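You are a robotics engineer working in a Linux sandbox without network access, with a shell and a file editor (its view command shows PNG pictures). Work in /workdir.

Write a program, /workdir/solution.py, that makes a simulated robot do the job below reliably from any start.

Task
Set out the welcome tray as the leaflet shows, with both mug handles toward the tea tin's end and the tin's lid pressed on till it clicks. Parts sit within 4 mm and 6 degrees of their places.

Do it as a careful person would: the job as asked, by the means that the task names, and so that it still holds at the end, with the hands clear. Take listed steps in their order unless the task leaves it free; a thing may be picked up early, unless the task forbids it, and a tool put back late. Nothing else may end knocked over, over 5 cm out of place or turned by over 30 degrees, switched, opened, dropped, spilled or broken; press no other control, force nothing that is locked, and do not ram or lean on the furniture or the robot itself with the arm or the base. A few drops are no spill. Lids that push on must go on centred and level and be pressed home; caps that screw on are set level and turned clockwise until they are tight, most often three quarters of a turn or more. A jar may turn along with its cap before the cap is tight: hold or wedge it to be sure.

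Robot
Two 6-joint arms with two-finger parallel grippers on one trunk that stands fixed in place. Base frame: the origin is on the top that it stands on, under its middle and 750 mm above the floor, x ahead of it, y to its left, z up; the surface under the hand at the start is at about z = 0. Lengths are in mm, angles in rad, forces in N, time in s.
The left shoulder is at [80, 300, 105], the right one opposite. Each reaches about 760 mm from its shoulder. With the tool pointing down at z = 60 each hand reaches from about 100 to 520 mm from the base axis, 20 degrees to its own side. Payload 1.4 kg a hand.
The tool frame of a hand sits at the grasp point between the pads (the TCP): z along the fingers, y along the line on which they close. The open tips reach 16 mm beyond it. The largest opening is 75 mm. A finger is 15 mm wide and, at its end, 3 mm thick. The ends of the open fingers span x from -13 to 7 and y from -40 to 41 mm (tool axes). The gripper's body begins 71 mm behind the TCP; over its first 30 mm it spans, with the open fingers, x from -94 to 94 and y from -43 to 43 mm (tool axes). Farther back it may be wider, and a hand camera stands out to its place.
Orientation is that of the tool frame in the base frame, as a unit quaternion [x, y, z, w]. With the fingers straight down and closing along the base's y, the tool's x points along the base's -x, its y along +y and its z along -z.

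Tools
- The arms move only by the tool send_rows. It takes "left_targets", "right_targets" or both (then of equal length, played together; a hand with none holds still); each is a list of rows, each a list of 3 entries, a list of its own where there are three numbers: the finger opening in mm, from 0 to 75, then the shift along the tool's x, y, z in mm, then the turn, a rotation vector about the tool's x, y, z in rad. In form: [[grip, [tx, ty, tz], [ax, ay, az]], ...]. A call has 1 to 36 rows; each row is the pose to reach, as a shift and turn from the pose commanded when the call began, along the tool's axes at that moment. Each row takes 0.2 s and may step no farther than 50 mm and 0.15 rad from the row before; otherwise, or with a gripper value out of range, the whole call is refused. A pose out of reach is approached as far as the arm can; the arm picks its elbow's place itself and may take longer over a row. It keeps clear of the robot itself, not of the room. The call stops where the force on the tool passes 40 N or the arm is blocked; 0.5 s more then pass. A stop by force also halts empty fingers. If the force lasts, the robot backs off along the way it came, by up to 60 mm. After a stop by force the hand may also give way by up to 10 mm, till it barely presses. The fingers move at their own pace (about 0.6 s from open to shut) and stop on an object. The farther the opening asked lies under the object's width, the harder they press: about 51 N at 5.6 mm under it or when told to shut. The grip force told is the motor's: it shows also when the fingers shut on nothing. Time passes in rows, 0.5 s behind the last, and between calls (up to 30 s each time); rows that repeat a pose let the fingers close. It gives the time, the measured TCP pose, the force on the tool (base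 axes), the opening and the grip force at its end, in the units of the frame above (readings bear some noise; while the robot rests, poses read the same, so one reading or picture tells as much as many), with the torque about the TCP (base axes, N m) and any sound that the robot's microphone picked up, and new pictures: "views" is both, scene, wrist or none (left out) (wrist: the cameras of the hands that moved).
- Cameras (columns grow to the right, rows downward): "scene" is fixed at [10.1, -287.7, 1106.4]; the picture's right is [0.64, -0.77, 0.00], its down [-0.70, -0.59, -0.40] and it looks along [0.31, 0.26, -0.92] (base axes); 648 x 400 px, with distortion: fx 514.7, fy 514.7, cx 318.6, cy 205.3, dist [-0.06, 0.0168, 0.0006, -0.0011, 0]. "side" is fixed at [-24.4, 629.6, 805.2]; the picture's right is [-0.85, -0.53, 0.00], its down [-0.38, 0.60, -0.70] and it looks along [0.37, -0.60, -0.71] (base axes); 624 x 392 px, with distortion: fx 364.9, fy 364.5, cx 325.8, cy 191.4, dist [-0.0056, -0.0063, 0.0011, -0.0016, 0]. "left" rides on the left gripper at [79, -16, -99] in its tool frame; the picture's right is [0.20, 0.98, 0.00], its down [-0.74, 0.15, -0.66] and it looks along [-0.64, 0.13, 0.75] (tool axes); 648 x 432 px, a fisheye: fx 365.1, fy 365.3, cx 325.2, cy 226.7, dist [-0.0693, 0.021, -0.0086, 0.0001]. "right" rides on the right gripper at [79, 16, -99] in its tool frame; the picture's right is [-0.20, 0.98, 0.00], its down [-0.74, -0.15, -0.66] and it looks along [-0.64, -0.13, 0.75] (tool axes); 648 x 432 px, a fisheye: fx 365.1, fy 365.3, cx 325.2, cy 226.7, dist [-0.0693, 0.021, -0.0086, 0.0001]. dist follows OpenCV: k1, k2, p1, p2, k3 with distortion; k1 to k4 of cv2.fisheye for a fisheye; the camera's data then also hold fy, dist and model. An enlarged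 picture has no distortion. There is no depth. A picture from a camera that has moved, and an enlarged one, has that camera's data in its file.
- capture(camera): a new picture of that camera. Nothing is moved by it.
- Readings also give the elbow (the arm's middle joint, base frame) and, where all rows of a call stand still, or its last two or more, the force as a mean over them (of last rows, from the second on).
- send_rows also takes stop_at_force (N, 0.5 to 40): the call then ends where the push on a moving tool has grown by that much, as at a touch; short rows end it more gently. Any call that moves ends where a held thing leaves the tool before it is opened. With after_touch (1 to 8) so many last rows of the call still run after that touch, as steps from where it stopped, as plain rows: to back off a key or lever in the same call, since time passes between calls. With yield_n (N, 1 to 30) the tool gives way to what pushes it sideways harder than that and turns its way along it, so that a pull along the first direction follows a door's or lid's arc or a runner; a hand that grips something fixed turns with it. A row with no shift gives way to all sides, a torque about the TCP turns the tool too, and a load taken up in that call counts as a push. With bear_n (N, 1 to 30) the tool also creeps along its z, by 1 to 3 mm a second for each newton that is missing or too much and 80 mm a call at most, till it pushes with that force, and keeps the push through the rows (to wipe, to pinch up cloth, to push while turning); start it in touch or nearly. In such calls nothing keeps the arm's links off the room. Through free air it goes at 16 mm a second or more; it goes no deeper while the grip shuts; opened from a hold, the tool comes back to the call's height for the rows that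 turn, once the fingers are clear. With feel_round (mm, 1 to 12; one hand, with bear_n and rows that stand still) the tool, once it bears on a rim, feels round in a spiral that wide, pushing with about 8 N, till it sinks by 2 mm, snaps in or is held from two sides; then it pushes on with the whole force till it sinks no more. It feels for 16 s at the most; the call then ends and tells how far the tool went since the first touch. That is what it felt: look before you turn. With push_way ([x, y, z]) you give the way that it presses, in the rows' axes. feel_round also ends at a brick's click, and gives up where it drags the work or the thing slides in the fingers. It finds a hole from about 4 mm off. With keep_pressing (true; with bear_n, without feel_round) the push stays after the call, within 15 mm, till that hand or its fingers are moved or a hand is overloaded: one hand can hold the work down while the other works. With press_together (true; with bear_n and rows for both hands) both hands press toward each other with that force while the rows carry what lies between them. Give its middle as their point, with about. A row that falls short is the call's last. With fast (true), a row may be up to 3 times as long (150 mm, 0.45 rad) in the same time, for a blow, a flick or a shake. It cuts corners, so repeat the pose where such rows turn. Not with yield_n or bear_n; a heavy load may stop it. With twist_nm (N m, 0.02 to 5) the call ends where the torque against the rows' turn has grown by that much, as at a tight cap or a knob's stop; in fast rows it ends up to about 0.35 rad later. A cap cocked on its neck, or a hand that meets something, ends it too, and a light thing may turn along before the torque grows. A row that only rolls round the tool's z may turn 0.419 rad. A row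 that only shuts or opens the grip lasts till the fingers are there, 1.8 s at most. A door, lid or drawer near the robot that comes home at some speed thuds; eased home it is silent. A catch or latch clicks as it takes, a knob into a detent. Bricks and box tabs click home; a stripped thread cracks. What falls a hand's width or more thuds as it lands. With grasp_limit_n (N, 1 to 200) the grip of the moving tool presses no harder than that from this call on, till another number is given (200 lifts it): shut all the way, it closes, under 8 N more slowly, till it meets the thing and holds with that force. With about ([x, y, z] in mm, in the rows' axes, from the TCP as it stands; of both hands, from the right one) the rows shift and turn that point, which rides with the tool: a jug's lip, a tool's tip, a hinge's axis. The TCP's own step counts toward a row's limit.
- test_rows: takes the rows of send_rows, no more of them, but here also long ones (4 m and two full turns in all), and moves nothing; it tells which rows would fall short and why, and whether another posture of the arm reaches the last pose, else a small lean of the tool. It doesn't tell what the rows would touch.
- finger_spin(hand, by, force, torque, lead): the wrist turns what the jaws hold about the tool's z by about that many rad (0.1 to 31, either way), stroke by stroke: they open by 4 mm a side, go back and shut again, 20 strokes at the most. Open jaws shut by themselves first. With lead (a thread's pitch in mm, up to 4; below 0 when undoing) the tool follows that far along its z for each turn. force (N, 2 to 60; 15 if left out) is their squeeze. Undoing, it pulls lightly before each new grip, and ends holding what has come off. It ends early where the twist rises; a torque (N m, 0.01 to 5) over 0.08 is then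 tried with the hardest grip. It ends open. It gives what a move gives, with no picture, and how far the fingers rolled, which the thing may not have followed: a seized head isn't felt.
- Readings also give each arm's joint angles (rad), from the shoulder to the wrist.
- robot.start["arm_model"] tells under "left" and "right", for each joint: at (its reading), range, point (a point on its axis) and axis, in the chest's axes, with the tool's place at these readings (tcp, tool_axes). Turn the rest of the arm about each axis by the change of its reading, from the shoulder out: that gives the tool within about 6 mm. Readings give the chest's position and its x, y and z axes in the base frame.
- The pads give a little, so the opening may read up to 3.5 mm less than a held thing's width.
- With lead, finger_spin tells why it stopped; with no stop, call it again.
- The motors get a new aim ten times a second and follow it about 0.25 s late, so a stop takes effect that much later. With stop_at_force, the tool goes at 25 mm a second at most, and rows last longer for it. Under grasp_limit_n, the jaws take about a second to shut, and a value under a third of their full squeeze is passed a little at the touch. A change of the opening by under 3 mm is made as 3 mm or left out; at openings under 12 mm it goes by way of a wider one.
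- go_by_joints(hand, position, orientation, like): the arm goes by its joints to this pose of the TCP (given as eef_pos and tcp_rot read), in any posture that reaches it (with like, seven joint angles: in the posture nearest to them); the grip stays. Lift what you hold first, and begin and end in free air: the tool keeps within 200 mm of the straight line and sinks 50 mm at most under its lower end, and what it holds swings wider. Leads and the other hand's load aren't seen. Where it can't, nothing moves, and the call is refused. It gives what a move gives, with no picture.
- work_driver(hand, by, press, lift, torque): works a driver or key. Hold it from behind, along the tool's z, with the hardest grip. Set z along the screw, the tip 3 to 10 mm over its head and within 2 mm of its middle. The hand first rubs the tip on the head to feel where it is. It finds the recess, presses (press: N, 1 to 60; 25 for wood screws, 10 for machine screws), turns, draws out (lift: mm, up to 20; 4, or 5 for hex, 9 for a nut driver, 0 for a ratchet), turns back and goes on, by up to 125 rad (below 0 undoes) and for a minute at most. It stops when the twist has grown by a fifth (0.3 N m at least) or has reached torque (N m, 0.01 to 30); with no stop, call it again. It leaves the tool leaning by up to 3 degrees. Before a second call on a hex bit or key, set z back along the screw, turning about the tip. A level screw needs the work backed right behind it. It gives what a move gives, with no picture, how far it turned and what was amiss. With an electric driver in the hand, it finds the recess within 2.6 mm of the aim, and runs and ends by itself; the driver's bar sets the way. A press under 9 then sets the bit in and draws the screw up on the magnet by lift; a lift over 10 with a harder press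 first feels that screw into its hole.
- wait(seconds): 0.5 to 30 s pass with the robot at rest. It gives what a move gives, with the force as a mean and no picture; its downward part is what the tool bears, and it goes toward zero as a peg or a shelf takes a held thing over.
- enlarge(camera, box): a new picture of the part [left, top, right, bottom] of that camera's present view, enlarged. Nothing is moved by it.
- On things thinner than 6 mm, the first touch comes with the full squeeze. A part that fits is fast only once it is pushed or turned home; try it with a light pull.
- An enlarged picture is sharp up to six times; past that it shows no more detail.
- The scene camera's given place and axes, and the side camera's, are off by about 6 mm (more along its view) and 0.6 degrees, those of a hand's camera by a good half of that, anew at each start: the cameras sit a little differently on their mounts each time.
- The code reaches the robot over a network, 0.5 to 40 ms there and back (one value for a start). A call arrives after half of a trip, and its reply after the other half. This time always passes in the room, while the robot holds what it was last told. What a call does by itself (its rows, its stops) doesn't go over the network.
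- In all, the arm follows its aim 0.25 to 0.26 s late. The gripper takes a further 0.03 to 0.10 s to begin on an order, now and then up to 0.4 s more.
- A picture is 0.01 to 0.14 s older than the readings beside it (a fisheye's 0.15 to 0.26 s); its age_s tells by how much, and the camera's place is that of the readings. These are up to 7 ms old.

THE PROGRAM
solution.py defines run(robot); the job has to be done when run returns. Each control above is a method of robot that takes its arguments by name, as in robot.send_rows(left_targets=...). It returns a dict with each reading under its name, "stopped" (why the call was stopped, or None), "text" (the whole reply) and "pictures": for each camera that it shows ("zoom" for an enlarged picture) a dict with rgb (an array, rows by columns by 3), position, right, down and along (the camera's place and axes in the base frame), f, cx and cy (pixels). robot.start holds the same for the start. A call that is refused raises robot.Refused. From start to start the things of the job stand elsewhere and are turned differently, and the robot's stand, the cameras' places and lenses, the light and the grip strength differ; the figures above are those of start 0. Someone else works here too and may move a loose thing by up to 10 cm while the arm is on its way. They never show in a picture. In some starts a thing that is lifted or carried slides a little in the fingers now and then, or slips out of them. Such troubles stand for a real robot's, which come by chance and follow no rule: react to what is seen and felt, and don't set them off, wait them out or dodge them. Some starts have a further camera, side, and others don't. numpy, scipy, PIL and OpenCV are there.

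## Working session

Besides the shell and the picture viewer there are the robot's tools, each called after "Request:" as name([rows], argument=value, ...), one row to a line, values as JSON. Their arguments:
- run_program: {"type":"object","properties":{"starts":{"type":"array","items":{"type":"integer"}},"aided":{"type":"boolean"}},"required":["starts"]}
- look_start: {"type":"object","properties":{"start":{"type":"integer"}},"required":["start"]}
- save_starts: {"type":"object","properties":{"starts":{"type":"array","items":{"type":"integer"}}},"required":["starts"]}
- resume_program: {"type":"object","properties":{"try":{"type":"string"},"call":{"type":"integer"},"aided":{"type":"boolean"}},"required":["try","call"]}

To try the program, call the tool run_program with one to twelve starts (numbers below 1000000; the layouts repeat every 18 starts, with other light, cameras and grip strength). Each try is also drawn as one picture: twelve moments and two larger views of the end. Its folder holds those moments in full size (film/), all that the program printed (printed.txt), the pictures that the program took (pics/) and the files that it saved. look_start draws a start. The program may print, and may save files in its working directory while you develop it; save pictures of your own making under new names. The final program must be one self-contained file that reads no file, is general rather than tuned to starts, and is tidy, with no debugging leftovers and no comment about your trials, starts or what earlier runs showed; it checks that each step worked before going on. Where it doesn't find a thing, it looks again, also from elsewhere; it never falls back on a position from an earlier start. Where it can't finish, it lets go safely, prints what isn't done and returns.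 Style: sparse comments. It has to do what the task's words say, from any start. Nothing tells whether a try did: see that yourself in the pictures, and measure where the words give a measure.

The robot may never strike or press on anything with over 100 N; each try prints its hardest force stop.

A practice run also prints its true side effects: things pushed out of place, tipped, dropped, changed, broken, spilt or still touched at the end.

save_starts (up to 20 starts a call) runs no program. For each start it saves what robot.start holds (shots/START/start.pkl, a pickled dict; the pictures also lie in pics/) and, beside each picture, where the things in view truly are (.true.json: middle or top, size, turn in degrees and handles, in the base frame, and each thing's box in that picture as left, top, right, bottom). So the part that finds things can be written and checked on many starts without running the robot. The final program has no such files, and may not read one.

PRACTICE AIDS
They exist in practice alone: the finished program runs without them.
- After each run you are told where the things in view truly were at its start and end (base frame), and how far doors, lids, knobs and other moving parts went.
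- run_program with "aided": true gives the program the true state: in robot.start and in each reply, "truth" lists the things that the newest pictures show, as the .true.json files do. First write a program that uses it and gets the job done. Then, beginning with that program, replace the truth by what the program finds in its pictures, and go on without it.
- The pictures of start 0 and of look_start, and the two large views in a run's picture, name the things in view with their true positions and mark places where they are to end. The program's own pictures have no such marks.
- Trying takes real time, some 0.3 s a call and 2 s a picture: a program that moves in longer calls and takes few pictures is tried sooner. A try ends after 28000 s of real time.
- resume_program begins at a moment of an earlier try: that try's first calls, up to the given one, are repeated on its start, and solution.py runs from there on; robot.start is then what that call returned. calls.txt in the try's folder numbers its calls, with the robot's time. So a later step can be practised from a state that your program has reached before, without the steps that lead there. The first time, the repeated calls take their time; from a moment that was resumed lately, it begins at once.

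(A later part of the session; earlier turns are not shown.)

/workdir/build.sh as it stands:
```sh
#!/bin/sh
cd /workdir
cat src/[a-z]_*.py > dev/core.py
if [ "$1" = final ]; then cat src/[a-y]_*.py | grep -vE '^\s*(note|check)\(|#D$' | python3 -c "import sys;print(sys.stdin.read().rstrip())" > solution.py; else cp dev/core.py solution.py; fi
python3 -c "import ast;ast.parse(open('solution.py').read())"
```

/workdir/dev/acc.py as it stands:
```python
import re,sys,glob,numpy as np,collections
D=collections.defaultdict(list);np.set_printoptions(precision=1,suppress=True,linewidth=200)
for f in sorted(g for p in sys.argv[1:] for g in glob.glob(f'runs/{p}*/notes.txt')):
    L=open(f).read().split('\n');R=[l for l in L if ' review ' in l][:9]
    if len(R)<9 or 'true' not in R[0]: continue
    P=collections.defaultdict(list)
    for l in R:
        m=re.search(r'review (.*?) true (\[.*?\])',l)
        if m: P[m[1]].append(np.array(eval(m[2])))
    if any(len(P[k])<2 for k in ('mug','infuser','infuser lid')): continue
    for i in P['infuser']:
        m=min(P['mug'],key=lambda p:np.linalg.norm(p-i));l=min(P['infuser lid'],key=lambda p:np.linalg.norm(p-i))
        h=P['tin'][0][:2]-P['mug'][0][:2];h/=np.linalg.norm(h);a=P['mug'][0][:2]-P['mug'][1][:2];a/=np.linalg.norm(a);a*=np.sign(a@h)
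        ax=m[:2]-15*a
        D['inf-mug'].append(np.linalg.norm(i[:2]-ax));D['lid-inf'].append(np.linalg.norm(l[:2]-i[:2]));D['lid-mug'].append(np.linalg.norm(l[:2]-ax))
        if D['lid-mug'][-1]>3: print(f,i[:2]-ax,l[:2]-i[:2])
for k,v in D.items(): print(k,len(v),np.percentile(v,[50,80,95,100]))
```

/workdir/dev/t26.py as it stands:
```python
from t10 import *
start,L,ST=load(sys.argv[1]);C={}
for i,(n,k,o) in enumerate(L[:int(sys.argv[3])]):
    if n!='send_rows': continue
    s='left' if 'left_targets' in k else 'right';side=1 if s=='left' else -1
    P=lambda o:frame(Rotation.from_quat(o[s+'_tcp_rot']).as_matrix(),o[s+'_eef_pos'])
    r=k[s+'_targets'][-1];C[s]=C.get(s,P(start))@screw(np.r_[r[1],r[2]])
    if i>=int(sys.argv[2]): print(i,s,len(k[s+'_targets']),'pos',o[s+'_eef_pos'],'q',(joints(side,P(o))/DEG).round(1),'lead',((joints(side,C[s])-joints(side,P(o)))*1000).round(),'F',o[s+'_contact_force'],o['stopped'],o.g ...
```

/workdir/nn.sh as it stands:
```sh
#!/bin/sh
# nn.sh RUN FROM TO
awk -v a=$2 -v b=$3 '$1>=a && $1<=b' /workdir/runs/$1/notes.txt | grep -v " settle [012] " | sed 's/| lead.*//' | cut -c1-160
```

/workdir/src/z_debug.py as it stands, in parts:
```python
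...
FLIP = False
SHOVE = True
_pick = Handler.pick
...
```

Request:
run_program(starts=[73,91,66,68,70,74], aided=true)

```text
start 73: the program ran to its end; ended at 831 s after 605 calls; force stops 0; side effects: none; picture: runs/022_start73/film.png
truly, at the start (base frame, mm): welcome tray middle [337.0, 8.0, 11.0], turned -89.0 degrees; infuser mug middle [261.0, 284.0, 51.0], turned -167.0 degrees; tea infuser middle [375.0, 284.0, 43.0], turned 88.0 degrees; infuser lid middle [258.0, -431.0, 22.0], turned -62.0 degrees; mineral water bottle middle [472.0, -119.0, 26.0], turned -2.0 degrees; infuser mug middle [266.0, 395.0, 51.0], turned 148.0 degrees; tea infuser middle [379.0, 384.0, 43.0], turned 88.0 degrees; infuser lid middle [458.0, 331.0, 24.0], turned 88.0 degrees; mineral water bottle middle [453.0, -370.0, 90.0], turned -70.0 degrees; tea tin middle [361.0, -410.0, 43.0], turned 117.0 degrees; tin lid middle [269.0, -277.0, 16.0], turned 73.0 degrees; mug board middle [355.0, 335.0, 4.0], turned -92.0 degrees; bottle board middle [355.0, -325.0, 4.0], turned -90.0 degrees; duster middle [637.0, 385.0, 19.0], its own corners [[595.0, 387.0, 2.0], [580.0, 319.0, 18.0], [577.0, 316.0, 20.0], [668.0, 484.0, 2.0]], 25% lying open; hand brush middle [490.0, -730.0, 69.0], turned 160.0 degrees; tray leaflet middle [631.0, 11.0, 133.0], turned -91.0 degrees
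truly, at the end (base frame, mm): welcome tray middle [337.0, 8.0, 11.0], turned -89.0 degrees; infuser mug middle [296.0, -7.0, 53.0], turned -89.0 degrees; tea infuser middle [296.0, 8.0, 75.0], turned 43.0 degrees; infuser lid middle [293.0, 126.0, 119.0], turned 56.0 degrees; mineral water bottle middle [392.0, -50.0, 92.0], turned -87.0 degrees; infuser mug middle [292.0, 112.0, 53.0], turned -89.0 degrees; tea infuser middle [293.0, 125.0, 75.0], turned 30.0 degrees; infuser lid middle [296.0, 8.0, 119.0], turned 42.0 degrees; mineral water bottle middle [387.0, 69.0, 92.0], turned -9.0 degrees; tea tin middle [297.0, -118.0, 45.0], turned 163.0 degrees; tin lid middle [297.0, -118.0, 78.0], turned 104.0 degrees; mug board middle [355.0, 335.0, 4.0], turned -92.0 degrees; bottle board middle [355.0, -325.0, 4.0], turned -90.0 degrees; duster middle [619.0, -359.0, 19.0], its own corners [[696.0, -340.0, 2.0], [603.0, -383.0, 2.0], [544.0, -468.0, 2.0], [678.0, -307.0, 5.0]], 29% lying open
something is in the way of the right hand
shove 7 [ -4.9 -53.8] -2
the tray has moved
The tray is set out.
cpu 168 calls 605 MB 273

start 91: the program ran to its end; ended at 811 s after 603 calls; force stops 0; side effects: none; picture: runs/022_start91/film.png
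truly, at the start (base frame, mm): welcome tray middle [337.0, 8.0, 11.0], turned -89.0 degrees; infuser mug middle [261.0, 284.0, 51.0], turned -167.0 degrees; tea infuser middle [375.0, 284.0, 43.0], turned 88.0 degrees; infuser lid middle [258.0, -431.0, 22.0], turned -62.0 degrees; mineral water bottle middle [472.0, -119.0, 26.0], turned -2.0 degrees; infuser mug middle [266.0, 395.0, 51.0], turned 148.0 degrees; tea infuser middle [379.0, 384.0, 43.0], turned 88.0 degrees; infuser lid middle [458.0, 331.0, 24.0], turned 88.0 degrees; mineral water bottle middle [453.0, -370.0, 90.0], turned -70.0 degrees; tea tin middle [361.0, -410.0, 43.0], turned 117.0 degrees; tin lid middle [269.0, -277.0, 16.0], turned 73.0 degrees; mug board middle [355.0, 335.0, 4.0], turned -92.0 degrees; bottle board middle [355.0, -325.0, 4.0], turned -90.0 degrees; duster middle [637.0, 385.0, 19.0], its own corners [[595.0, 387.0, 2.0], [580.0, 319.0, 18.0], [577.0, 316.0, 20.0], [668.0, 484.0, 2.0]], 25% lying open; hand brush middle [490.0, -730.0, 69.0], turned 160.0 degrees; tray leaflet middle [631.0, 11.0, 133.0], turned -91.0 degrees
truly, at the end (base frame, mm): welcome tray middle [337.0, 8.0, 11.0], turned -89.0 degrees; infuser mug middle [296.0, -6.0, 53.0], turned -87.0 degrees; tea infuser middle [296.0, 6.0, 75.0], turned 28.0 degrees; infuser lid middle [294.0, 127.0, 119.0], turned 58.0 degrees; mineral water bottle middle [390.0, -51.0, 92.0], turned -87.0 degrees; infuser mug middle [293.0, 114.0, 53.0], turned -88.0 degrees; tea infuser middle [293.0, 127.0, 75.0], turned 30.0 degrees; infuser lid middle [297.0, 7.0, 119.0], turned 45.0 degrees; mineral water bottle middle [388.0, 68.0, 92.0], turned -8.0 degrees; tea tin middle [298.0, -119.0, 45.0], turned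 164.0 degrees; tin lid middle [298.0, -119.0, 78.0], turned 104.0 degrees; mug board middle [355.0, 335.0, 4.0], turned -92.0 degrees; bottle board middle [355.0, -325.0, 4.0], turned -90.0 degrees; duster middle [619.0, -359.0, 19.0], its own corners [[696.0, -340.0, 2.0], [603.0, -383.0, 2.0], [544.0, -468.0, 2.0], [678.0, -307.0, 5.0]], 29% lying open
shove 4 [-20.9  40.3] 3
the tray has moved
The tray is set out.
cpu 172 calls 603 MB 274

start 66: the program ran to its end; ended at 766 s after 563 calls; force stops 0; side effects: none; picture: runs/022_start66/film.png
truly, at the start (base frame, mm): welcome tray middle [318.0, -8.0, 11.0], turned -84.0 degrees; infuser mug middle [265.0, 278.0, 51.0], turned -161.0 degrees; tea infuser middle [379.0, 289.0, 43.0], turned 94.0 degrees; infuser lid middle [277.0, -433.0, 22.0], turned 96.0 degrees; mineral water bottle middle [447.0, -300.0, 90.0], turned -97.0 degrees; infuser mug middle [259.0, 389.0, 51.0], turned 154.0 degrees; tea infuser middle [372.0, 389.0, 43.0], turned 94.0 degrees; infuser lid middle [456.0, 344.0, 24.0], turned 94.0 degrees; mineral water bottle middle [418.0, -402.0, 90.0], turned -43.0 degrees; tea tin middle [350.0, -288.0, 43.0], turned -97.0 degrees; tin lid middle [281.0, -244.0, 16.0], turned 100.0 degrees; mug board middle [353.0, 338.0, 4.0], turned -86.0 degrees; bottle board middle [344.0, -333.0, 4.0], turned -97.0 degrees; duster middle [637.0, 385.0, 19.0], its own corners [[595.0, 387.0, 2.0], [580.0, 319.0, 18.0], [577.0, 316.0, 20.0], [668.0, 484.0, 2.0]], 25% lying open; hand brush middle [490.0, -730.0, 69.0], turned 160.0 degrees; tray leaflet middle [617.0, -12.0, 133.0], turned -88.0 degrees
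truly, at the end (base frame, mm): welcome tray middle [318.0, -8.0, 11.0], turned -84.0 degrees; infuser mug middle [278.0, -26.0, 53.0], turned -83.0 degrees; tea infuser middle [277.0, -13.0, 75.0], turned 24.0 degrees; infuser lid middle [264.0, 107.0, 119.0], turned -161.0 degrees; mineral water bottle middle [365.0, 57.0, 92.0], turned -46.0 degrees; infuser mug middle [265.0, 92.0, 53.0], turned -85.0 degrees; tea infuser middle [264.0, 107.0, 75.0], turned 40.0 degrees; infuser lid middle [278.0, -12.0, 119.0], turned 42.0 degrees; mineral water bottle middle [377.0, -63.0, 92.0], turned 9.0 degrees; tea tin middle [291.0, -137.0, 45.0], turned -60.0 degrees; tin lid middle [291.0, -137.0, 78.0], turned 122.0 degrees; bottle board middle [344.0, -333.0, 4.0], turned -97.0 degrees; mug board middle [353.0, 338.0, 4.0], turned -86.0 degrees; duster middle [619.0, -359.0, 19.0], its own corners [[696.0, -340.0, 2.0], [603.0, -383.0, 2.0], [544.0, -468.0, 2.0], [678.0, -307.0, 5.0]], 29% lying open
shove 1 [40.4 16.9] -8
the tray has moved
The tray is set out.
cpu 167 calls 563 MB 296

start 68: the program ran to its end; ended at 743 s after 569 calls; force stops 0; side effects: none; picture: runs/022_start68/film.png
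truly, at the start (base frame, mm): welcome tray middle [342.0, -59.0, 11.0], turned -84.0 degrees; infuser mug middle [258.0, 241.0, 51.0], turned -168.0 degrees; tea infuser middle [373.0, 239.0, 43.0], turned 87.0 degrees; infuser lid middle [382.0, -445.0, 24.0], turned 173.0 degrees; mineral water bottle middle [450.0, -326.0, 90.0], turned 77.0 degrees; infuser mug middle [265.0, 352.0, 51.0], turned 147.0 degrees; tea infuser middle [378.0, 339.0, 43.0], turned 87.0 degrees; infuser lid middle [456.0, 285.0, 24.0], turned 87.0 degrees; mineral water bottle middle [483.0, -464.0, 90.0], turned 44.0 degrees; tea tin middle [370.0, -283.0, 41.0], turned -171.0 degrees; tin lid middle [276.0, -395.0, 16.0], turned 144.0 degrees; mug board middle [353.0, 290.0, 4.0], turned -93.0 degrees; bottle board middle [363.0, -396.0, 4.0], turned -94.0 degrees; duster middle [637.0, 335.0, 19.0], its own corners [[595.0, 337.0, 2.0], [580.0, 269.0, 18.0], [577.0, 266.0, 20.0], [668.0, 434.0, 2.0]], 25% lying open; hand brush middle [490.0, -780.0, 69.0], turned 160.0 degrees; tray leaflet middle [631.0, -31.0, 133.0], turned -90.0 degrees
truly, at the end (base frame, mm): welcome tray middle [342.0, -59.0, 11.0], turned -84.0 degrees; infuser mug middle [301.0, -78.0, 53.0], turned -83.0 degrees; tea infuser middle [300.0, -61.0, 75.0], turned 49.0 degrees; infuser lid middle [290.0, 57.0, 119.0], turned -105.0 degrees; mineral water bottle middle [389.0, 6.0, 92.0], turned 128.0 degrees; infuser mug middle [289.0, 43.0, 53.0], turned -83.0 degrees; tea infuser middle [289.0, 57.0, 75.0], turned 47.0 degrees; infuser lid middle [299.0, -61.0, 119.0], turned 33.0 degrees; mineral water bottle middle [401.0, -114.0, 92.0], turned 94.0 degrees; tea tin middle [315.0, -188.0, 45.0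], turned -164.0 degrees; tin lid middle [315.0, -188.0, 78.0], turned 165.0 degrees; mug board middle [353.0, 290.0, 4.0], turned -93.0 degrees; bottle board middle [363.0, -396.0, 4.0], turned -94.0 degrees
shove 5 [16.1  0.7] -2
The tray is set out.
cpu 143 calls 569 MB 279

start 70: the program ran to its end; ended at 716 s after 542 calls; force stops 0; side effects: none; picture: runs/022_start70/film.png
truly, at the start (base frame, mm): welcome tray middle [316.0, 22.0, 11.0], turned -90.0 degrees; infuser mug middle [260.0, 277.0, 51.0], turned -163.0 degrees; tea infuser middle [374.0, 284.0, 43.0], turned 92.0 degrees; infuser lid middle [347.0, -434.0, 21.0], turned -104.0 degrees; mineral water bottle middle [385.0, -255.0, 90.0], turned 32.0 degrees; infuser mug middle [258.0, 388.0, 51.0], turned 152.0 degrees; tea infuser middle [371.0, 384.0, 43.0], turned 92.0 degrees; infuser lid middle [453.0, 336.0, 24.0], turned 92.0 degrees; mineral water bottle middle [459.0, -422.0, 90.0], turned 67.0 degrees; tea tin middle [366.0, -346.0, 43.0], turned 126.0 degrees; tin lid middle [297.0, -217.0, 14.0], turned -88.0 degrees; mug board middle [350.0, 333.0, 4.0], turned -88.0 degrees; bottle board middle [355.0, -325.0, 4.0], turned -90.0 degrees; duster middle [619.0, -359.0, 19.0], its own corners [[696.0, -340.0, 2.0], [603.0, -383.0, 2.0], [544.0, -468.0, 2.0], [678.0, -307.0, 5.0]], 29% lying open; duster middle [637.0, 385.0, 19.0], its own corners [[595.0, 387.0, 2.0], [580.0, 319.0, 18.0], [577.0, 316.0, 20.0], [668.0, 484.0, 2.0]], 25% lying open; hand brush middle [490.0, -730.0, 69.0], turned 160.0 degrees
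truly, at the end (base frame, mm): welcome tray middle [317.0, 22.0, 11.0], turned -90.0 degrees; infuser mug middle [275.0, 9.0, 53.0], turned -89.0 degrees; tea infuser middle [273.0, 25.0, 75.0], turned 32.0 degrees; infuser lid middle [273.0, 141.0, 119.0], turned 1.0 degrees; mineral water bottle middle [369.0, 84.0, 92.0], turned 62.0 degrees; infuser mug middle [273.0, 127.0, 53.0], turned -90.0 degrees; tea infuser middle [273.0, 142.0, 75.0], turned 32.0 degrees; infuser lid middle [274.0, 24.0, 119.0], turned 33.0 degrees; mineral water bottle middle [369.0, -37.0, 92.0], turned 128.0 degrees; tea tin middle [276.0, -102.0, 45.0], turned -172.0 degrees; tin lid middle [276.0, -102.0, 78.0], turned -147.0 degrees; mug board middle [350.0, 333.0, 4.0], turned -88.0 degrees; bottle board middle [355.0, -325.0, 4.0], turned -90.0 degrees; duster middle [619.0, -359.0, 19.0], its own corners [[696.0, -340.0, 2.0], [603.0, -383.0, 2.0], [544.0, -468.0, 2.0], [678.0, -307.0, 5.0]], 29% lying open
shove 5 [  4.6 -38.4] -6
The tray is set out.
cpu 135 calls 542 MB 276

start 74: the program ran to its end; ended at 742 s after 545 calls; force stops 0; side effects: none; picture: runs/022_start74/film.png
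truly, at the start (base frame, mm): welcome tray middle [294.0, 36.0, 11.0], turned 107.0 degrees; infuser mug middle [214.0, 333.0, 51.0], turned -162.0 degrees; tea infuser middle [327.0, 344.0, 43.0], turned 93.0 degrees; infuser lid middle [255.0, -377.0, 24.0], turned -87.0 degrees; mineral water bottle middle [410.0, -266.0, 90.0], turned -105.0 degrees; infuser mug middle [208.0, 444.0, 51.0], turned 153.0 degrees; tea infuser middle [321.0, 444.0, 43.0], turned 93.0 degrees; infuser lid middle [405.0, 399.0, 24.0], turned 93.0 degrees; mineral water bottle middle [400.0, -364.0, 90.0], turned 102.0 degrees; tea tin middle [312.0, -258.0, 43.0], turned -84.0 degrees; tin lid middle [225.0, -292.0, 16.0], turned 96.0 degrees; bottle board middle [317.0, -302.0, 4.0], turned -84.0 degrees; mug board middle [302.0, 393.0, 4.0], turned -87.0 degrees; duster middle [587.0, 435.0, 19.0], its own corners [[545.0, 437.0, 2.0], [530.0, 369.0, 18.0], [527.0, 366.0, 20.0], [618.0, 534.0, 2.0]], 25% lying open; duster middle [569.0, -309.0, 19.0], its own corners [[646.0, -290.0, 2.0], [553.0, -333.0, 2.0], [494.0, -418.0, 2.0], [628.0, -257.0, 5.0]], 29% lying open; tray leaflet middle [567.0, 53.0, 133.0], turned -86.0 degrees
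truly, at the end (base frame, mm): welcome tray middle [294.0, 36.0, 11.0], turned 107.0 degrees; infuser mug middle [364.0, -52.0, 53.0], turned 107.0 degrees; tea infuser middle [369.0, -67.0, 75.0], turned 19.0 degrees; infuser lid middle [370.0, -68.0, 119.0], turned -41.0 degrees; mineral water bottle middle [228.0, 79.0, 92.0], turned -42.0 degrees; infuser mug middle [331.0, 62.0, 53.0], turned 107.0 degrees; tea infuser middle [334.0, 50.0, 75.0], turned 4.0 degrees; infuser lid middle [335.0, 49.0, 119.0], turned 34.0 degrees; mineral water bottle middle [262.0, -37.0, 92.0], turned 164.0 degrees; tea tin middle [298.0, 167.0, 45.0], turned -66.0 degrees; tin lid middle [298.0, 167.0, 78.0], turned 158.0 degrees; mug board middle [302.0, 393.0, 4.0], turned -87.0 degrees; bottle board middle [317.0, -302.0, 4.0], turned -84.0 degrees; duster middle [569.0, -309.0, 19.0], its own corners [[646.0, -290.0, 2.0], [553.0, -333.0, 2.0], [494.0, -418.0, 2.0], [628.0, -257.0, 5.0]], 29% lying open; hand brush middle [440.0, -680.0, 69.0], turned 160.0 degrees; duster middle [587.0, 435.0, 19.0], its own corners [[545.0, 437.0, 2.0], [530.0, 369.0, 18.0], [527.0, 366.0, 20.0], [618.0, 534.0, 2.0]], 25% lying open
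shove 1 [22.9 46.3] 11
the tray has moved
The tray is set out.
cpu 138 calls 545 MB 277
```

```bash
cd /workdir && grep -n "plan\|TROUBLE" runs/022_start73/notes.txt | head -8 | cut -c1-140; grep "plan" runs/022_start91/notes.txt | head -4| cut -c1-140; c=$(grep -m1 "TROUBLE" runs/022_start73/notes.txt | cut -d' ' -f1); ./nn.sh 022_start73 $((c-22)) $((c+32)) | grep -v "follow"; python3 dev/acc.py 022
```

```text
29:45 plan bottle -0.1 right direct [-9.6  7.7 90.4 49.8  2.6  6.2] 3
65:92 plan bottle 26.4 right [102. -82.  27.] [ 28.3  39.9  72.   62.2   4.3 -57.2] 22
93:145 plan bottle 4.6 right direct [ 20.8  -4.2 139.6  58.2 -22.9  65.8] 11
113:176 TROUBLE something is in the way of the right hand 
131:205 plan tin 0.1 right direct [-19.8  10.5 107.3  50.7  -1.7  -2.5] 7
163:248 plan tin lid 7.8 right direct [  5.8 -11.7 137.2  42.8   1.    7.5] 7
201:301 plan mug 4.6 left direct [ -5.1  -6.8 120.4  62.3   4.3  23.6] 6
236:343 plan mug 2.1 left direct [ 30.2  -6.7 120.3  66.6  -3.2 -91.1] 6
45 plan bottle -0.1 right direct [-9.7  7.3 90.7 49.8  2.7  6.4] 3
90 plan bottle 26.3 right [102. -82.  27.] [ 28.4  40.2  71.3  63.    5.  -57. ] 22
130 plan bottle 4.6 right direct [ 20.6  -3.9 139.4  58.2 -23.6  65.7] 11
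179 plan tin 0.1 right direct [-19.7  10.2 107.5  50.6  -1.8  -2.3] 7
154 approach bottle true [156.0, -147.0, 26.0] 90 err [1.6 5.1 0.7] 0.5 
159 approach bottle true [156.0, -147.0, 26.0] 90 err [1.7 5.3 1.1] 0.2 
161 width bottle 50.2
168 lifted bottle true [155.0, -145.0, 53.0] 90 err [2.5 3.8 0.6] -1.4 
174 hover bottle true [388.0, -53.0, 122.0] 2 err [ 4.   2.9 -0.4] -0.1 | miss [-4.1 -4.  29.7] 1.8 0.0 | host [3.9 3.3 2.1] 0.1 
176 TROUBLE something is in the way of the right hand 
182 lifted bottle true [386.0, -53.0, 99.0] 2 err [3.6 2.9 1. ] -0.9 
187 hover bottle true [390.0, -51.0, 122.0] 1 err [3.9 3.3 0.8] -0.6 | miss [-0.   0.6 31. ] 0.5 0.0 | host [4.1 3.3 2.1] 0.1 
192 hover bottle true [390.0, -52.0, 108.0] 1 err [4.5 3.8 0.6] -0.8 | miss [ 0.4 -0.1 16.8] 0.3 0.0 | host [4.1 3.2 2.1] 0.1 
199 down bottle true [392.0, -50.0, 92.0] 0 err [ 3.7  2.6 -0.5] 0.9 | miss [ 0.4 -0.2 -0.3] 0.8 0.0 | host [4.1 3.2 2.1] 0.1 
205 released bottle true [392.0, -51.0, 92.0] 0 err [3.  3.5 0.5] 0.5 | miss [0.3 0.  0.7] 0.4 0.0 | host [4.  3.2 2.1] 0.1 
205 plan tin 0.1 right direct [-19.8  10.5 107.3  50.7  -1.7  -2.5] 7
inf-mug 12 [2.  2.4 2.8 3. ]
lid-inf 12 [1.  1.4 1.4 1.4]
lid-mug 12 [1.8 2.4 2.5 2.6]
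```

```bash
cd /workdir && python3 dev/t26.py 022_start73 168 186 | cut -c1-210; awk '$1>=168 && $1<=182' runs/022_start73/notes.txt | cut -c1-200
```

```text
168 right 36 pos [391.7, -59.8, 123.3] q [ 37.9  -7.9 132.7  -6.4   6.8   6.7] lead [  3.  -9.  -4. -68.   4.  -5.] F [-0.3, -0.2, -0.4] None None
169 right 2 pos [391.4, -58.2, 121.1] q [ 38.2  -7.6 133.4  -7.9   6.9   6.2] lead [  3.  -8.  -9. -65.  10.  -2.] F [0.1, -0.1, -1.5] None None
170 right 2 pos [390.7, -60.7, 117.6] q [ 37.8  -7.6 133.8  -7.7   6.3   6.1] lead [ -0. -14. -13. -60.   8.  -3.] F [-0.6, -0.5, -3.6] None None
174 right 4 pos [398.6, -53.0, 114.6] q [ 38.1  -5.8 137.1 -17.6   6.9   6.8] lead [  1.  -9.  -7. -17.   7.  -2.] F [-0.3, 0.2, -1.3] None None
175 right 2 pos [397.1, -54.1, 114.7] q [ 38.1  -6.2 137.2 -17.    6.6   6.4] lead [  3. -11.  -6.   4.   4.  -8.] F [0.9, 0.3, -1.9] None None
176 right 5 pos [393.7, -56.3, 121.9] q [ 38.2  -7.6 135.1 -11.7   6.7   6.6] lead [  2. -19. -20. -45.   3.  -4.] F [-0.1, -0.6, -3.5] None None
177 left 8 pos [331.3, 113.4, 123.6] q [-26.2  -6.9 115.7  39.3  15.   -6.6] lead [ 8. -2.  5. -6. 10. -0.] F [-0.2, -1.2, -0.1] None None
182 right 5 pos [400.5, -54.3, 146.9] q [ 37.5  -8.2 129.3  -5.1   6.    6.9] lead [ -1. -19. -23. -46.  -1.   6.] F [-0.7, -0.1, -3.7] None None
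183 right 2 pos [399.6, -55.3, 146.1] q [ 37.3  -8.2 128.9  -4.1   5.7   6.9] lead [  0. -15. -19. -49.   2.  -1.] F [0.3, -0.6, -3.2] None None
168 follow tin lid 0.56 61 3
168 lifted bottle true [155.0, -145.0, 53.0] 90 err [2.5 3.8 0.6] -1.4 | lead [-1.8 -2.2 -4.6  1.6  7.1 -2.7]
171 settle 1 0.8 0.1
174 follow bottle 0.65 192 2
174 follow tray 0.69 799 2
174 hover bottle true [388.0, -53.0, 122.0] 2 err [ 4.   2.9 -0.4] -0.1 | miss [-4.1 -4.  29.7] 1.8 0.0 | host [3.9 3.3 2.1] 0.1 | lead [-1.1  4.1  0.7  0.7  2.3 -2.5]
176 TROUBLE something is in the way of the right hand 
181 follow bottle 0.61 204 2
181 follow tray 0.66 766 2
182 follow tin lid 0.73 82 3
182 lifted bottle true [386.0, -53.0, 99.0] 2 err [3.6 2.9 1. ] -0.9 | lead [ 0.  0.  0.  0.  0. -0.]
```

```bash
cd /workdir && sed -i 's/^SHOVE = True/SHOVE = False/' src/z_debug.py && rm -rf src_022 && cp -r src src_022 && ./build.sh final && grep -n "note\|check(\|_tb\|#D\|open(\|truth" solution.py; grep -n "#" solution.py | cut -c1-150; python3 -c "import solution"; tail -5 solution.py; md5sum solution.py
```

```text
26:# ---------------------------------------------------------------- poses
87:# ---------------------------------------------------------------- kinematics
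130:# ---------------------------------------------------------------- shapes
345:# A finger in the tool's axes, with y counted outward from its gripping face.
362:# ---------------------------------------------------------------- estimation
437:# ---------------------------------------------------------------- pictures
440:           'teal': (182, 20, .36, 1), 'grey': (0, 999, -1, .27)}     # hue, its spread, least and most saturation
745:# ---------------------------------------------------------------- the arms
747:STIFFNESS = np.array([80, 80, 80, 10, 10, 10.0])                   # N m per rad
748:FRICTION = np.array([4, 4, 4, 2.5, 3, 3.5]) / 1000                  # rad by which a joint stops short
749:GIVE = np.array([0, 0.1, 0.05, 0.3, 1.1, 0]) * DEG                  # sag per N m that the readings don't show
750:BACKLASH = 0.002                                                    # rad, in the first joint
878:# ---------------------------------------------------------------- moving and looking
887:LOW_FLOOR, HIGH_FLOOR = 25, 185          # how low an arm may travel after the survey, and before
889:ROAM = 100                               # how far someone may have moved a thing
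931:    # -- moving
1103:    # -- looking
1278:# ---------------------------------------------------------------- grips and plans
1309:WEIGHTS = {'bottle': 3.0, 'tin': 0.8, 'tin lid': 0.1, 'mug': 2.0, 'infuser': 0.5, 'infuser lid': 0.2}     # N
1447:# ---------------------------------------------------------------- finding, picking and placing
1451:SIGHT = {'left': [(0, -60), (520, 520)], 'right': [(0, -600), (520, 60)]}     # what each hand looks over
1452:FAINT = 0.25          # the share of its edges that a part shows even against a host of its own colour
1479:    # -- keeping track
1559:    # -- picking
1611:    # -- placing
1757:    # -- setbacks
1804:# ---------------------------------------------------------------- the job
1806:# Where to look first: ahead of the trunk, before each arm, and beyond.

def run(robot):
    job = Job(robot)
    job.attempt(job.work)
    job.finish()
e9356284ff4987a34ee78fce48715787  solution.py
```

Request:
run_program(starts=[108,109,110,111,112,113,114,115])

```text
start 108: the program ran to its end; ended at 780 s after 587 calls; force stops 0; side effects: none; picture: runs/023_start108/film.png
truly, at the start (base frame, mm): welcome tray middle [314.0, 18.0, 11.0], turned -87.0 degrees; infuser mug middle [262.0, 281.0, 51.0], turned -167.0 degrees; tea infuser middle [376.0, 282.0, 43.0], turned 88.0 degrees; infuser lid middle [304.0, -412.0, 24.0], turned 7.0 degrees; mineral water bottle middle [478.0, -281.0, 90.0], turned -142.0 degrees; infuser mug middle [267.0, 392.0, 51.0], turned 148.0 degrees; tea infuser middle [380.0, 381.0, 43.0], turned 88.0 degrees; infuser lid middle [459.0, 329.0, 24.0], turned 88.0 degrees; mineral water bottle middle [392.0, -502.0, 40.0], turned 170.0 degrees; tea tin middle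 [385.0, -235.0, 43.0], turned 44.0 degrees; tin lid middle [333.0, -332.0, 16.0], turned -16.0 degrees; mug board middle [356.0, 332.0, 4.0], turned -92.0 degrees; bottle board middle [355.0, -324.0, 4.0], turned -90.0 degrees; duster middle [637.0, 385.0, 19.0], its own corners [[595.0, 387.0, 2.0], [580.0, 319.0, 18.0], [577.0, 316.0, 20.0], [668.0, 484.0, 2.0]], 25% lying open; hand brush middle [490.0, -730.0, 69.0], turned 160.0 degrees; tray leaflet middle [619.0, -6.0, 133.0], turned -92.0 degrees
truly, at the end (base frame, mm): welcome tray middle [314.0, 18.0, 11.0], turned -87.0 degrees; infuser mug middle [273.0, 1.0, 53.0], turned -86.0 degrees; tea infuser middle [271.0, 18.0, 75.0], turned 33.0 degrees; infuser lid middle [265.0, 134.0, 119.0], turned 101.0 degrees; mineral water bottle middle [363.0, 80.0, 92.0], turned -93.0 degrees; infuser mug middle [266.0, 119.0, 53.0], turned -86.0 degrees; tea infuser middle [264.0, 135.0, 75.0], turned 35.0 degrees; infuser lid middle [272.0, 17.0, 119.0], turned 31.0 degrees; mineral water bottle middle [370.0, -39.0, 92.0], turned -106.0 degrees; tea tin middle [279.0, -108.0, 45.0], turned 79.0 degrees; tin lid middle [279.0, -108.0, 78.0], turned 34.0 degrees; bottle board middle [355.0, -324.0, 4.0], turned -90.0 degrees; mug board middle [356.0, 332.0, 4.0], turned -92.0 degrees; duster middle [619.0, -359.0, 19.0], its own corners [[696.0, -340.0, 2.0], [603.0, -383.0, 2.0], [544.0, -468.0, 2.0], [678.0, -307.0, 5.0]], 29% lying open
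stopped in row 7 (left hand): the held thing left the tool; the commanded pose is now the measured one
The tray is set out.

start 109: the program ran to its end; ended at 775 s after 591 calls; force stops 0; side effects: none; picture: runs/023_start109/film.png
truly, at the start (base frame, mm): welcome tray middle [337.0, 8.0, 11.0], turned -89.0 degrees; infuser mug middle [261.0, 284.0, 51.0], turned -167.0 degrees; tea infuser middle [375.0, 284.0, 43.0], turned 88.0 degrees; infuser lid middle [258.0, -431.0, 22.0], turned -62.0 degrees; mineral water bottle middle [472.0, -119.0, 26.0], turned -2.0 degrees; infuser mug middle [266.0, 395.0, 51.0], turned 148.0 degrees; tea infuser middle [379.0, 384.0, 43.0], turned 88.0 degrees; infuser lid middle [458.0, 331.0, 24.0], turned 88.0 degrees; mineral water bottle middle [453.0, -370.0, 90.0], turned -70.0 degrees; tea tin middle [361.0, -410.0, 43.0], turned 117.0 degrees; tin lid middle [269.0, -277.0, 16.0], turned 73.0 degrees; mug board middle [355.0, 335.0, 4.0], turned -92.0 degrees; bottle board middle [355.0, -325.0, 4.0], turned -90.0 degrees; duster middle [637.0, 385.0, 19.0], its own corners [[595.0, 387.0, 2.0], [580.0, 319.0, 18.0], [577.0, 316.0, 20.0], [668.0, 484.0, 2.0]], 25% lying open; hand brush middle [490.0, -730.0, 69.0], turned 160.0 degrees; tray leaflet middle [631.0, 11.0, 133.0], turned -91.0 degrees
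truly, at the end (base frame, mm): welcome tray middle [337.0, 8.0, 11.0], turned -89.0 degrees; infuser mug middle [295.0, -8.0, 53.0], turned -89.0 degrees; tea infuser middle [295.0, 6.0, 75.0], turned 30.0 degrees; infuser lid middle [293.0, 129.0, 119.0], turned 58.0 degrees; mineral water bottle middle [389.0, -52.0, 92.0], turned -79.0 degrees; infuser mug middle [293.0, 114.0, 53.0], turned -88.0 degrees; tea infuser middle [292.0, 129.0, 75.0], turned 30.0 degrees; infuser lid middle [296.0, 5.0, 119.0], turned 45.0 degrees; mineral water bottle middle [387.0, 68.0, 92.0], turned -8.0 degrees; tea tin middle [298.0, -118.0, 45.0], turned 163.0 degrees; tin lid middle [298.0, -118.0, 78.0], turned 103.0 degrees; mug board middle [355.0, 335.0, 4.0], turned -92.0 degrees; bottle board middle [355.0, -325.0, 4.0], turned -90.0 degrees; duster middle [619.0, -359.0, 19.0], its own corners [[696.0, -340.0, 2.0], [603.0, -383.0, 2.0], [544.0, -468.0, 2.0], [678.0, -307.0, 5.0]], 29% lying open
The tray is set out.

start 110: the program ran to its end; ended at 1691 s after 825 calls; force stops 0; side effects: none; picture: runs/023_start110/film.png
truly, at the start (base frame, mm): welcome tray middle [294.0, 36.0, 11.0], turned 107.0 degrees; infuser mug middle [214.0, 333.0, 51.0], turned -162.0 degrees; tea infuser middle [327.0, 344.0, 43.0], turned 93.0 degrees; infuser lid middle [255.0, -377.0, 24.0], turned -87.0 degrees; mineral water bottle middle [410.0, -266.0, 90.0], turned -105.0 degrees; infuser mug middle [208.0, 444.0, 51.0], turned 153.0 degrees; tea infuser middle [321.0, 444.0, 43.0], turned 93.0 degrees; infuser lid middle [405.0, 399.0, 24.0], turned 93.0 degrees; mineral water bottle middle [400.0, -364.0, 90.0], turned 102.0 degrees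; tea tin middle [312.0, -258.0, 43.0], turned -84.0 degrees; tin lid middle [225.0, -292.0, 16.0], turned 96.0 degrees; bottle board middle [317.0, -302.0, 4.0], turned -84.0 degrees; mug board middle [302.0, 393.0, 4.0], turned -87.0 degrees; duster middle [587.0, 435.0, 19.0], its own corners [[545.0, 437.0, 2.0], [530.0, 369.0, 18.0], [527.0, 366.0, 20.0], [618.0, 534.0, 2.0]], 25% lying open; duster middle [569.0, -309.0, 19.0], its own corners [[646.0, -290.0, 2.0], [553.0, -333.0, 2.0], [494.0, -418.0, 2.0], [628.0, -257.0, 5.0]], 29% lying open; tray leaflet middle [567.0, 53.0, 133.0], turned -86.0 degrees
truly, at the end (base frame, mm): welcome tray middle [294.0, 36.0, 11.0], turned 107.0 degrees; infuser mug middle [365.0, -52.0, 53.0], turned 107.0 degrees; tea infuser middle [368.0, -67.0, 75.0], turned 20.0 degrees; infuser lid middle [368.0, -66.0, 119.0], turned -59.0 degrees; mineral water bottle middle [228.0, 78.0, 92.0], turned -43.0 degrees; infuser mug middle [330.0, 61.0, 53.0], turned 107.0 degrees; tea infuser middle [335.0, 49.0, 75.0], turned 5.0 degrees; infuser lid middle [336.0, 49.0, 119.0], turned 35.0 degrees; mineral water bottle middle [263.0, -37.0, 92.0], turned 164.0 degrees; tea tin middle [298.0, 167.0, 45.0], turned -174.0 degrees; tin lid middle [298.0, 167.0, 78.0], turned 37.0 degrees; mug board middle [303.0, 393.0, 4.0], turned -87.0 degrees; bottle board middle [317.0, -302.0, 4.0], turned -84.0 degrees; duster middle [569.0, -309.0, 19.0], its own corners [[646.0, -290.0, 2.0], [553.0, -333.0, 2.0], [494.0, -418.0, 2.0], [628.0, -257.0, 5.0]], 29% lying open; hand brush middle [440.0, -680.0, 69.0], turned 160.0 degrees; duster middle [587.0, 435.0, 19.0], its own corners [[545.0, 437.0, 2.0], [530.0, 369.0, 18.0], [527.0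, 366.0, 20.0], [618.0, 534.0, 2.0]], 25% lying open
the tin is not between the fingers
the tin is not seen in the left hand
the tin is not to be found
the tin is not to be found
the tin is not to be found
the tin is not to be found
the tin is not to be found
the tin is not to be found
the tin is not to be found
the tin does not get to its place
Not in place: tin

start 111: the program ran to its end; ended at 706 s after 543 calls; force stops 0; side effects: none; picture: runs/023_start111/film.png
truly, at the start (base frame, mm): welcome tray middle [291.0, -53.0, 11.0], turned -89.0 degrees; infuser mug middle [213.0, 231.0, 51.0], turned -165.0 degrees; tea infuser middle [327.0, 235.0, 43.0], turned 90.0 degrees; infuser lid middle [228.0, -419.0, 24.0], turned 117.0 degrees; mineral water bottle middle [456.0, -202.0, 27.0], turned -180.0 degrees; infuser mug middle [214.0, 342.0, 51.0], turned 150.0 degrees; tea infuser middle [327.0, 335.0, 43.0], turned 90.0 degrees; infuser lid middle [408.0, 285.0, 24.0], turned 90.0 degrees; mineral water bottle middle [373.0, -480.0, 90.0], turned 147.0 degrees; tea tin middle [257.0, -301.0, 43.0], turned 132.0 degrees; tin lid middle [352.0, -381.0, 16.0], turned 12.0 degrees; mug board middle [305.0, 285.0, 4.0], turned -90.0 degrees; bottle board middle [274.0, -378.0, 4.0], turned -98.0 degrees; duster middle [587.0, 335.0, 19.0], its own corners [[545.0, 337.0, 2.0], [530.0, 269.0, 18.0], [527.0, 266.0, 20.0], [618.0, 434.0, 2.0]], 25% lying open; duster middle [569.0, -409.0, 19.0], its own corners [[646.0, -390.0, 2.0], [553.0, -433.0, 2.0], [494.0, -518.0, 2.0], [628.0, -357.0, 5.0]], 29% lying open; tray leaflet middle [565.0, -61.0, 133.0], turned -87.0 degrees
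truly, at the end (base frame, mm): welcome tray middle [291.0, -53.0, 11.0], turned -89.0 degrees; infuser mug middle [249.0, -67.0, 53.0], turned -88.0 degrees; tea infuser middle [250.0, -53.0, 75.0], turned 46.0 degrees; infuser lid middle [250.0, -54.0, 119.0], turned -138.0 degrees; mineral water bottle middle [344.0, -112.0, 92.0], turned 71.0 degrees; infuser mug middle [246.0, 53.0, 53.0], turned -88.0 degrees; tea infuser middle [246.0, 67.0, 75.0], turned 32.0 degrees; infuser lid middle [247.0, 68.0, 119.0], turned 32.0 degrees; mineral water bottle middle [343.0, 8.0, 92.0], turned -136.0 degrees; tea tin middle [253.0, -178.0, 45.0], turned 177.0 degrees; tin lid middle [253.0, -178.0, 78.0], turned 58.0 degrees; mug board middle [305.0, 285.0, 4.0], turned -90.0 degrees; bottle board middle [274.0, -378.0, 4.0], turned -98.0 degrees; duster middle [569.0, -409.0, 19.0], its own corners [[646.0, -390.0, 2.0], [553.0, -433.0, 2.0], [494.0, -518.0, 2.0], [628.0, -357.0, 5.0]], 29% lying open; duster middle [587.0, 335.0, 19.0], its own corners [[545.0, 337.0, 2.0], [530.0, 269.0, 18.0], [527.0, 266.0, 20.0], [618.0, 434.0, 2.0]], 25% lying open; tray leaflet middle [566.0, -61.0, 133.0], turned -87.0 degrees
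The tray is set out.

start 112: the program ran to its end; ended at 723 s after 553 calls; force stops 0; side effects: none; picture: runs/023_start112/film.png
truly, at the start (base frame, mm): welcome tray middle [340.0, 119.0, 11.0], turned -94.0 degrees; infuser mug middle [259.0, 396.0, 51.0], turned -163.0 degrees; tea infuser middle [373.0, 402.0, 43.0], turned 92.0 degrees; infuser lid middle [349.0, -216.0, 24.0], turned 178.0 degrees; mineral water bottle middle [453.0, -135.0, 90.0], turned -11.0 degrees; infuser mug middle [258.0, 507.0, 51.0], turned 152.0 degrees; tea infuser middle [371.0, 502.0, 43.0], turned 92.0 degrees; infuser lid middle [453.0, 455.0, 24.0], turned 92.0 degrees; mineral water bottle middle [310.0, -131.0, 90.0], turned -102.0 degrees; tea tin middle [265.0, -338.0, 41.0], turned -71.0 degrees; tin lid middle [356.0, -327.0, 15.0], turned 64.0 degrees; bottle board middle [355.0, -225.0, 4.0], turned -90.0 degrees; mug board middle [350.0, 452.0, 4.0], turned -88.0 degrees; duster middle [619.0, -259.0, 19.0], its own corners [[696.0, -240.0, 2.0], [603.0, -283.0, 2.0], [544.0, -368.0, 2.0], [678.0, -207.0, 5.0]], 29% lying open; hand brush middle [490.0, -630.0, 69.0], turned 160.0 degrees; duster middle [637.0, 485.0, 19.0], its own corners [[595.0, 487.0, 2.0], [580.0, 419.0, 18.0], [577.0, 416.0, 20.0], [668.0, 584.0, 2.0]], 25% lying open
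truly, at the end (base frame, mm): welcome tray middle [340.0, 119.0, 11.0], turned -94.0 degrees; infuser mug middle [297.0, 107.0, 53.0], turned -94.0 degrees; tea infuser middle [298.0, 124.0, 75.0], turned 43.0 degrees; infuser lid middle [299.0, 124.0, 119.0], turned -140.0 degrees; mineral water bottle middle [395.0, 175.0, 92.0], turned 16.0 degrees; infuser mug middle [306.0, 227.0, 53.0], turned -94.0 degrees; tea infuser middle [309.0, 242.0, 75.0], turned 43.0 degrees; infuser lid middle [308.0, 242.0, 119.0], turned 44.0 degrees; mineral water bottle middle [388.0, 56.0, 92.0], turned -76.0 degrees; tea tin middle [290.0, -3.0, 45.0], turned 0.0 degrees; tin lid middle [290.0, -3.0, 78.0], turned 164.0 degrees; mug board middle [350.0, 452.0, 4.0], turned -88.0 degrees; bottle board middle [355.0, -225.0, 4.0], turned -90.0 degrees; hand brush middle [490.0, -630.0, 69.0], turned 160.0 degrees
out of the right arm's reach
the right arm falls short
The tray is set out.

start 113: the program ran to its end; ended at 729 s after 547 calls; force stops 0; side effects: none; picture: runs/023_start113/film.png
truly, at the start (base frame, mm): welcome tray middle [320.0, 5.0, 11.0], turned -90.0 degrees; infuser mug middle [263.0, 281.0, 51.0], turned -165.0 degrees; tea infuser middle [377.0, 285.0, 43.0], turned 90.0 degrees; infuser lid middle [281.0, -411.0, 24.0], turned 155.0 degrees; mineral water bottle middle [406.0, -259.0, 90.0], turned 103.0 degrees; infuser mug middle [264.0, 392.0, 51.0], turned 150.0 degrees; tea infuser middle [377.0, 385.0, 43.0], turned 90.0 degrees; infuser lid middle [458.0, 335.0, 24.0], turned 90.0 degrees; mineral water bottle middle [463.0, -501.0, 40.0], turned 46.0 degrees; tea tin middle [307.0, -237.0, 43.0], turned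 -176.0 degrees; tin lid middle [275.0, -333.0, 16.0], turned -1.0 degrees; mug board middle [355.0, 335.0, 4.0], turned -90.0 degrees; bottle board middle [355.0, -324.0, 4.0], turned -90.0 degrees; duster middle [637.0, 385.0, 19.0], its own corners [[595.0, 387.0, 2.0], [580.0, 319.0, 18.0], [577.0, 316.0, 20.0], [668.0, 484.0, 2.0]], 25% lying open; duster middle [619.0, -359.0, 19.0], its own corners [[696.0, -340.0, 2.0], [603.0, -383.0, 2.0], [544.0, -468.0, 2.0], [678.0, -307.0, 5.0]], 29% lying open; tray leaflet middle [615.0, 5.0, 133.0], turned -90.0 degrees
truly, at the end (base frame, mm): welcome tray middle [320.0, 5.0, 11.0], turned -90.0 degrees; infuser mug middle [278.0, -8.0, 53.0], turned -89.0 degrees; tea infuser middle [278.0, 6.0, 75.0], turned 45.0 degrees; infuser lid middle [278.0, 124.0, 119.0], turned -114.0 degrees; mineral water bottle middle [373.0, 64.0, 92.0], turned 132.0 degrees; infuser mug middle [279.0, 111.0, 53.0], turned -89.0 degrees; tea infuser middle [279.0, 125.0, 75.0], turned 33.0 degrees; infuser lid middle [278.0, 6.0, 119.0], turned 45.0 degrees; mineral water bottle middle [371.0, -56.0, 92.0], turned -170.0 degrees; tea tin middle [279.0, -121.0, 45.0], turned -145.0 degrees; tin lid middle [279.0, -121.0, 78.0], turned 59.0 degrees; bottle board middle [355.0, -324.0, 4.0], turned -90.0 degrees; mug board middle [355.0, 335.0, 4.0], turned -90.0 degrees; duster middle [619.0, -359.0, 19.0], its own corners [[696.0, -340.0, 2.0], [603.0, -383.0, 2.0], [544.0, -468.0, 2.0], [678.0, -307.0, 5.0]], 29% lying open
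The tray is set out.

start 114: the program ran to its end; ended at 726 s after 569 calls; force stops 0; side effects: none; picture: runs/023_start114/film.png
truly, at the start (base frame, mm): welcome tray middle [324.0, 11.0, 11.0], turned -97.0 degrees; infuser mug middle [263.0, 281.0, 51.0], turned -165.0 degrees; tea infuser middle [377.0, 285.0, 43.0], turned 90.0 degrees; infuser lid middle [314.0, -410.0, 24.0], turned -131.0 degrees; mineral water bottle middle [449.0, -234.0, 90.0], turned 10.0 degrees; infuser mug middle [264.0, 392.0, 51.0], turned 150.0 degrees; tea infuser middle [377.0, 385.0, 43.0], turned 90.0 degrees; infuser lid middle [458.0, 335.0, 24.0], turned 90.0 degrees; mineral water bottle middle [418.0, -395.0, 90.0], turned -120.0 degrees; tea tin middle [365.0, -258.0, 43.0], turned 54.0 degrees; tin lid middle [275.0, -227.0, 16.0], turned 171.0 degrees; mug board middle [355.0, 335.0, 4.0], turned -90.0 degrees; bottle board middle [355.0, -325.0, 4.0], turned -90.0 degrees; duster middle [637.0, 385.0, 19.0], its own corners [[595.0, 387.0, 2.0], [580.0, 319.0, 18.0], [577.0, 316.0, 20.0], [668.0, 484.0, 2.0]], 25% lying open; hand brush middle [490.0, -730.0, 69.0], turned 160.0 degrees; tray leaflet middle [625.0, -31.0, 133.0], turned -92.0 degrees
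truly, at the end (base frame, mm): welcome tray middle [324.0, 11.0, 11.0], turned -97.0 degrees; infuser mug middle [280.0, 2.0, 53.0], turned -96.0 degrees; tea infuser middle [282.0, 17.0, 75.0], turned 38.0 degrees; infuser lid middle [298.0, 136.0, 119.0], turned -47.0 degrees; mineral water bottle middle [383.0, 66.0, 92.0], turned 48.0 degrees; infuser mug middle [295.0, 121.0, 53.0], turned -97.0 degrees; tea infuser middle [297.0, 136.0, 75.0], turned 39.0 degrees; infuser lid middle [282.0, 18.0, 119.0], turned 18.0 degrees; mineral water bottle middle [368.0, -56.0, 92.0], turned -67.0 degrees; tea tin middle [267.0, -109.0, 45.0], turned 76.0 degrees; tin lid middle [267.0, -109.0, 78.0], turned -166.0 degrees; mug board middle [355.0, 335.0, 4.0], turned -90.0 degrees; bottle board middle [355.0, -325.0, 4.0], turned -90.0 degrees; duster middle [619.0, -359.0, 19.0], its own corners [[696.0, -340.0, 2.0], [603.0, -383.0, 2.0], [544.0, -468.0, 2.0], [678.0, -307.0, 5.0]], 29% lying open
The tray is set out.

start 115: the program ran to its end; ended at 784 s after 594 calls; force stops 0; side effects: none; picture: runs/023_start115/film.png
truly, at the start (base frame, mm): welcome tray middle [284.0, -17.0, 11.0], turned -96.0 degrees; infuser mug middle [215.0, 279.0, 51.0], turned -162.0 degrees; tea infuser middle [329.0, 288.0, 43.0], turned 93.0 degrees; infuser lid middle [310.0, -423.0, 24.0], turned -152.0 degrees; mineral water bottle middle [396.0, -296.0, 90.0], turned -84.0 degrees; infuser mug middle [211.0, 391.0, 51.0], turned 153.0 degrees; tea infuser middle [324.0, 388.0, 43.0], turned 93.0 degrees; infuser lid middle [407.0, 342.0, 24.0], turned 93.0 degrees; mineral water bottle middle [415.0, -419.0, 90.0], turned -52.0 degrees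; tea tin middle [268.0, -261.0, 43.0], turned -143.0 degrees; tin lid middle [277.0, -339.0, 16.0], turned -90.0 degrees; mug board middle [304.0, 337.0, 4.0], turned -87.0 degrees; bottle board middle [303.0, -354.0, 4.0], turned -84.0 degrees; duster middle [569.0, -359.0, 19.0], its own corners [[646.0, -340.0, 2.0], [553.0, -383.0, 2.0], [494.0, -468.0, 2.0], [628.0, -307.0, 5.0]], 29% lying open; duster middle [587.0, 385.0, 19.0], its own corners [[545.0, 387.0, 2.0], [530.0, 319.0, 18.0], [527.0, 316.0, 20.0], [618.0, 484.0, 2.0]], 25% lying open; tray leaflet middle [527.0, -9.0, 133.0], turned -93.0 degrees
truly, at the end (base frame, mm): welcome tray middle [284.0, -17.0, 11.0], turned -96.0 degrees; infuser mug middle [240.0, -26.0, 53.0], turned -95.0 degrees; tea infuser middle [243.0, -11.0, 75.0], turned 27.0 degrees; infuser lid middle [253.0, 107.0, 119.0], turned -53.0 degrees; mineral water bottle middle [343.0, 39.0, 92.0], turned -29.0 degrees; infuser mug middle [253.0, 93.0, 53.0], turned -96.0 degrees; tea infuser middle [254.0, 107.0, 75.0], turned 27.0 degrees; infuser lid middle [243.0, -12.0, 119.0], turned 11.0 degrees; mineral water bottle middle [330.0, -83.0, 92.0], turned 3.0 degrees; tea tin middle [229.0, -136.0, 45.0], turned 11.0 degrees; tin lid middle [229.0, -136.0, 78.0], turned -21.0 degrees; bottle board middle [303.0, -354.0, 4.0], turned -84.0 degrees; mug board middle [304.0, 337.0, 4.0], turned -87.0 degrees; duster middle [569.0, -359.0, 19.0], its own corners [[646.0, -340.0, 2.0], [553.0, -383.0, 2.0], [494.0, -468.0, 2.0], [628.0, -307.0, 5.0]], 29% lying open; duster middle [587.0, 385.0, 19.0], its own corners [[545.0, 387.0, 2.0], [530.0, 319.0, 18.0], [527.0, 316.0, 20.0], [618.0, 484.0, 2.0]], 25% lying open; tray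 leaflet middle [527.0, -9.0, 133.0], turned -93.0 degrees
stopped in row 6 (right hand): the held thing left the tool; the commanded pose is now the measured one
The tray is set out.
```

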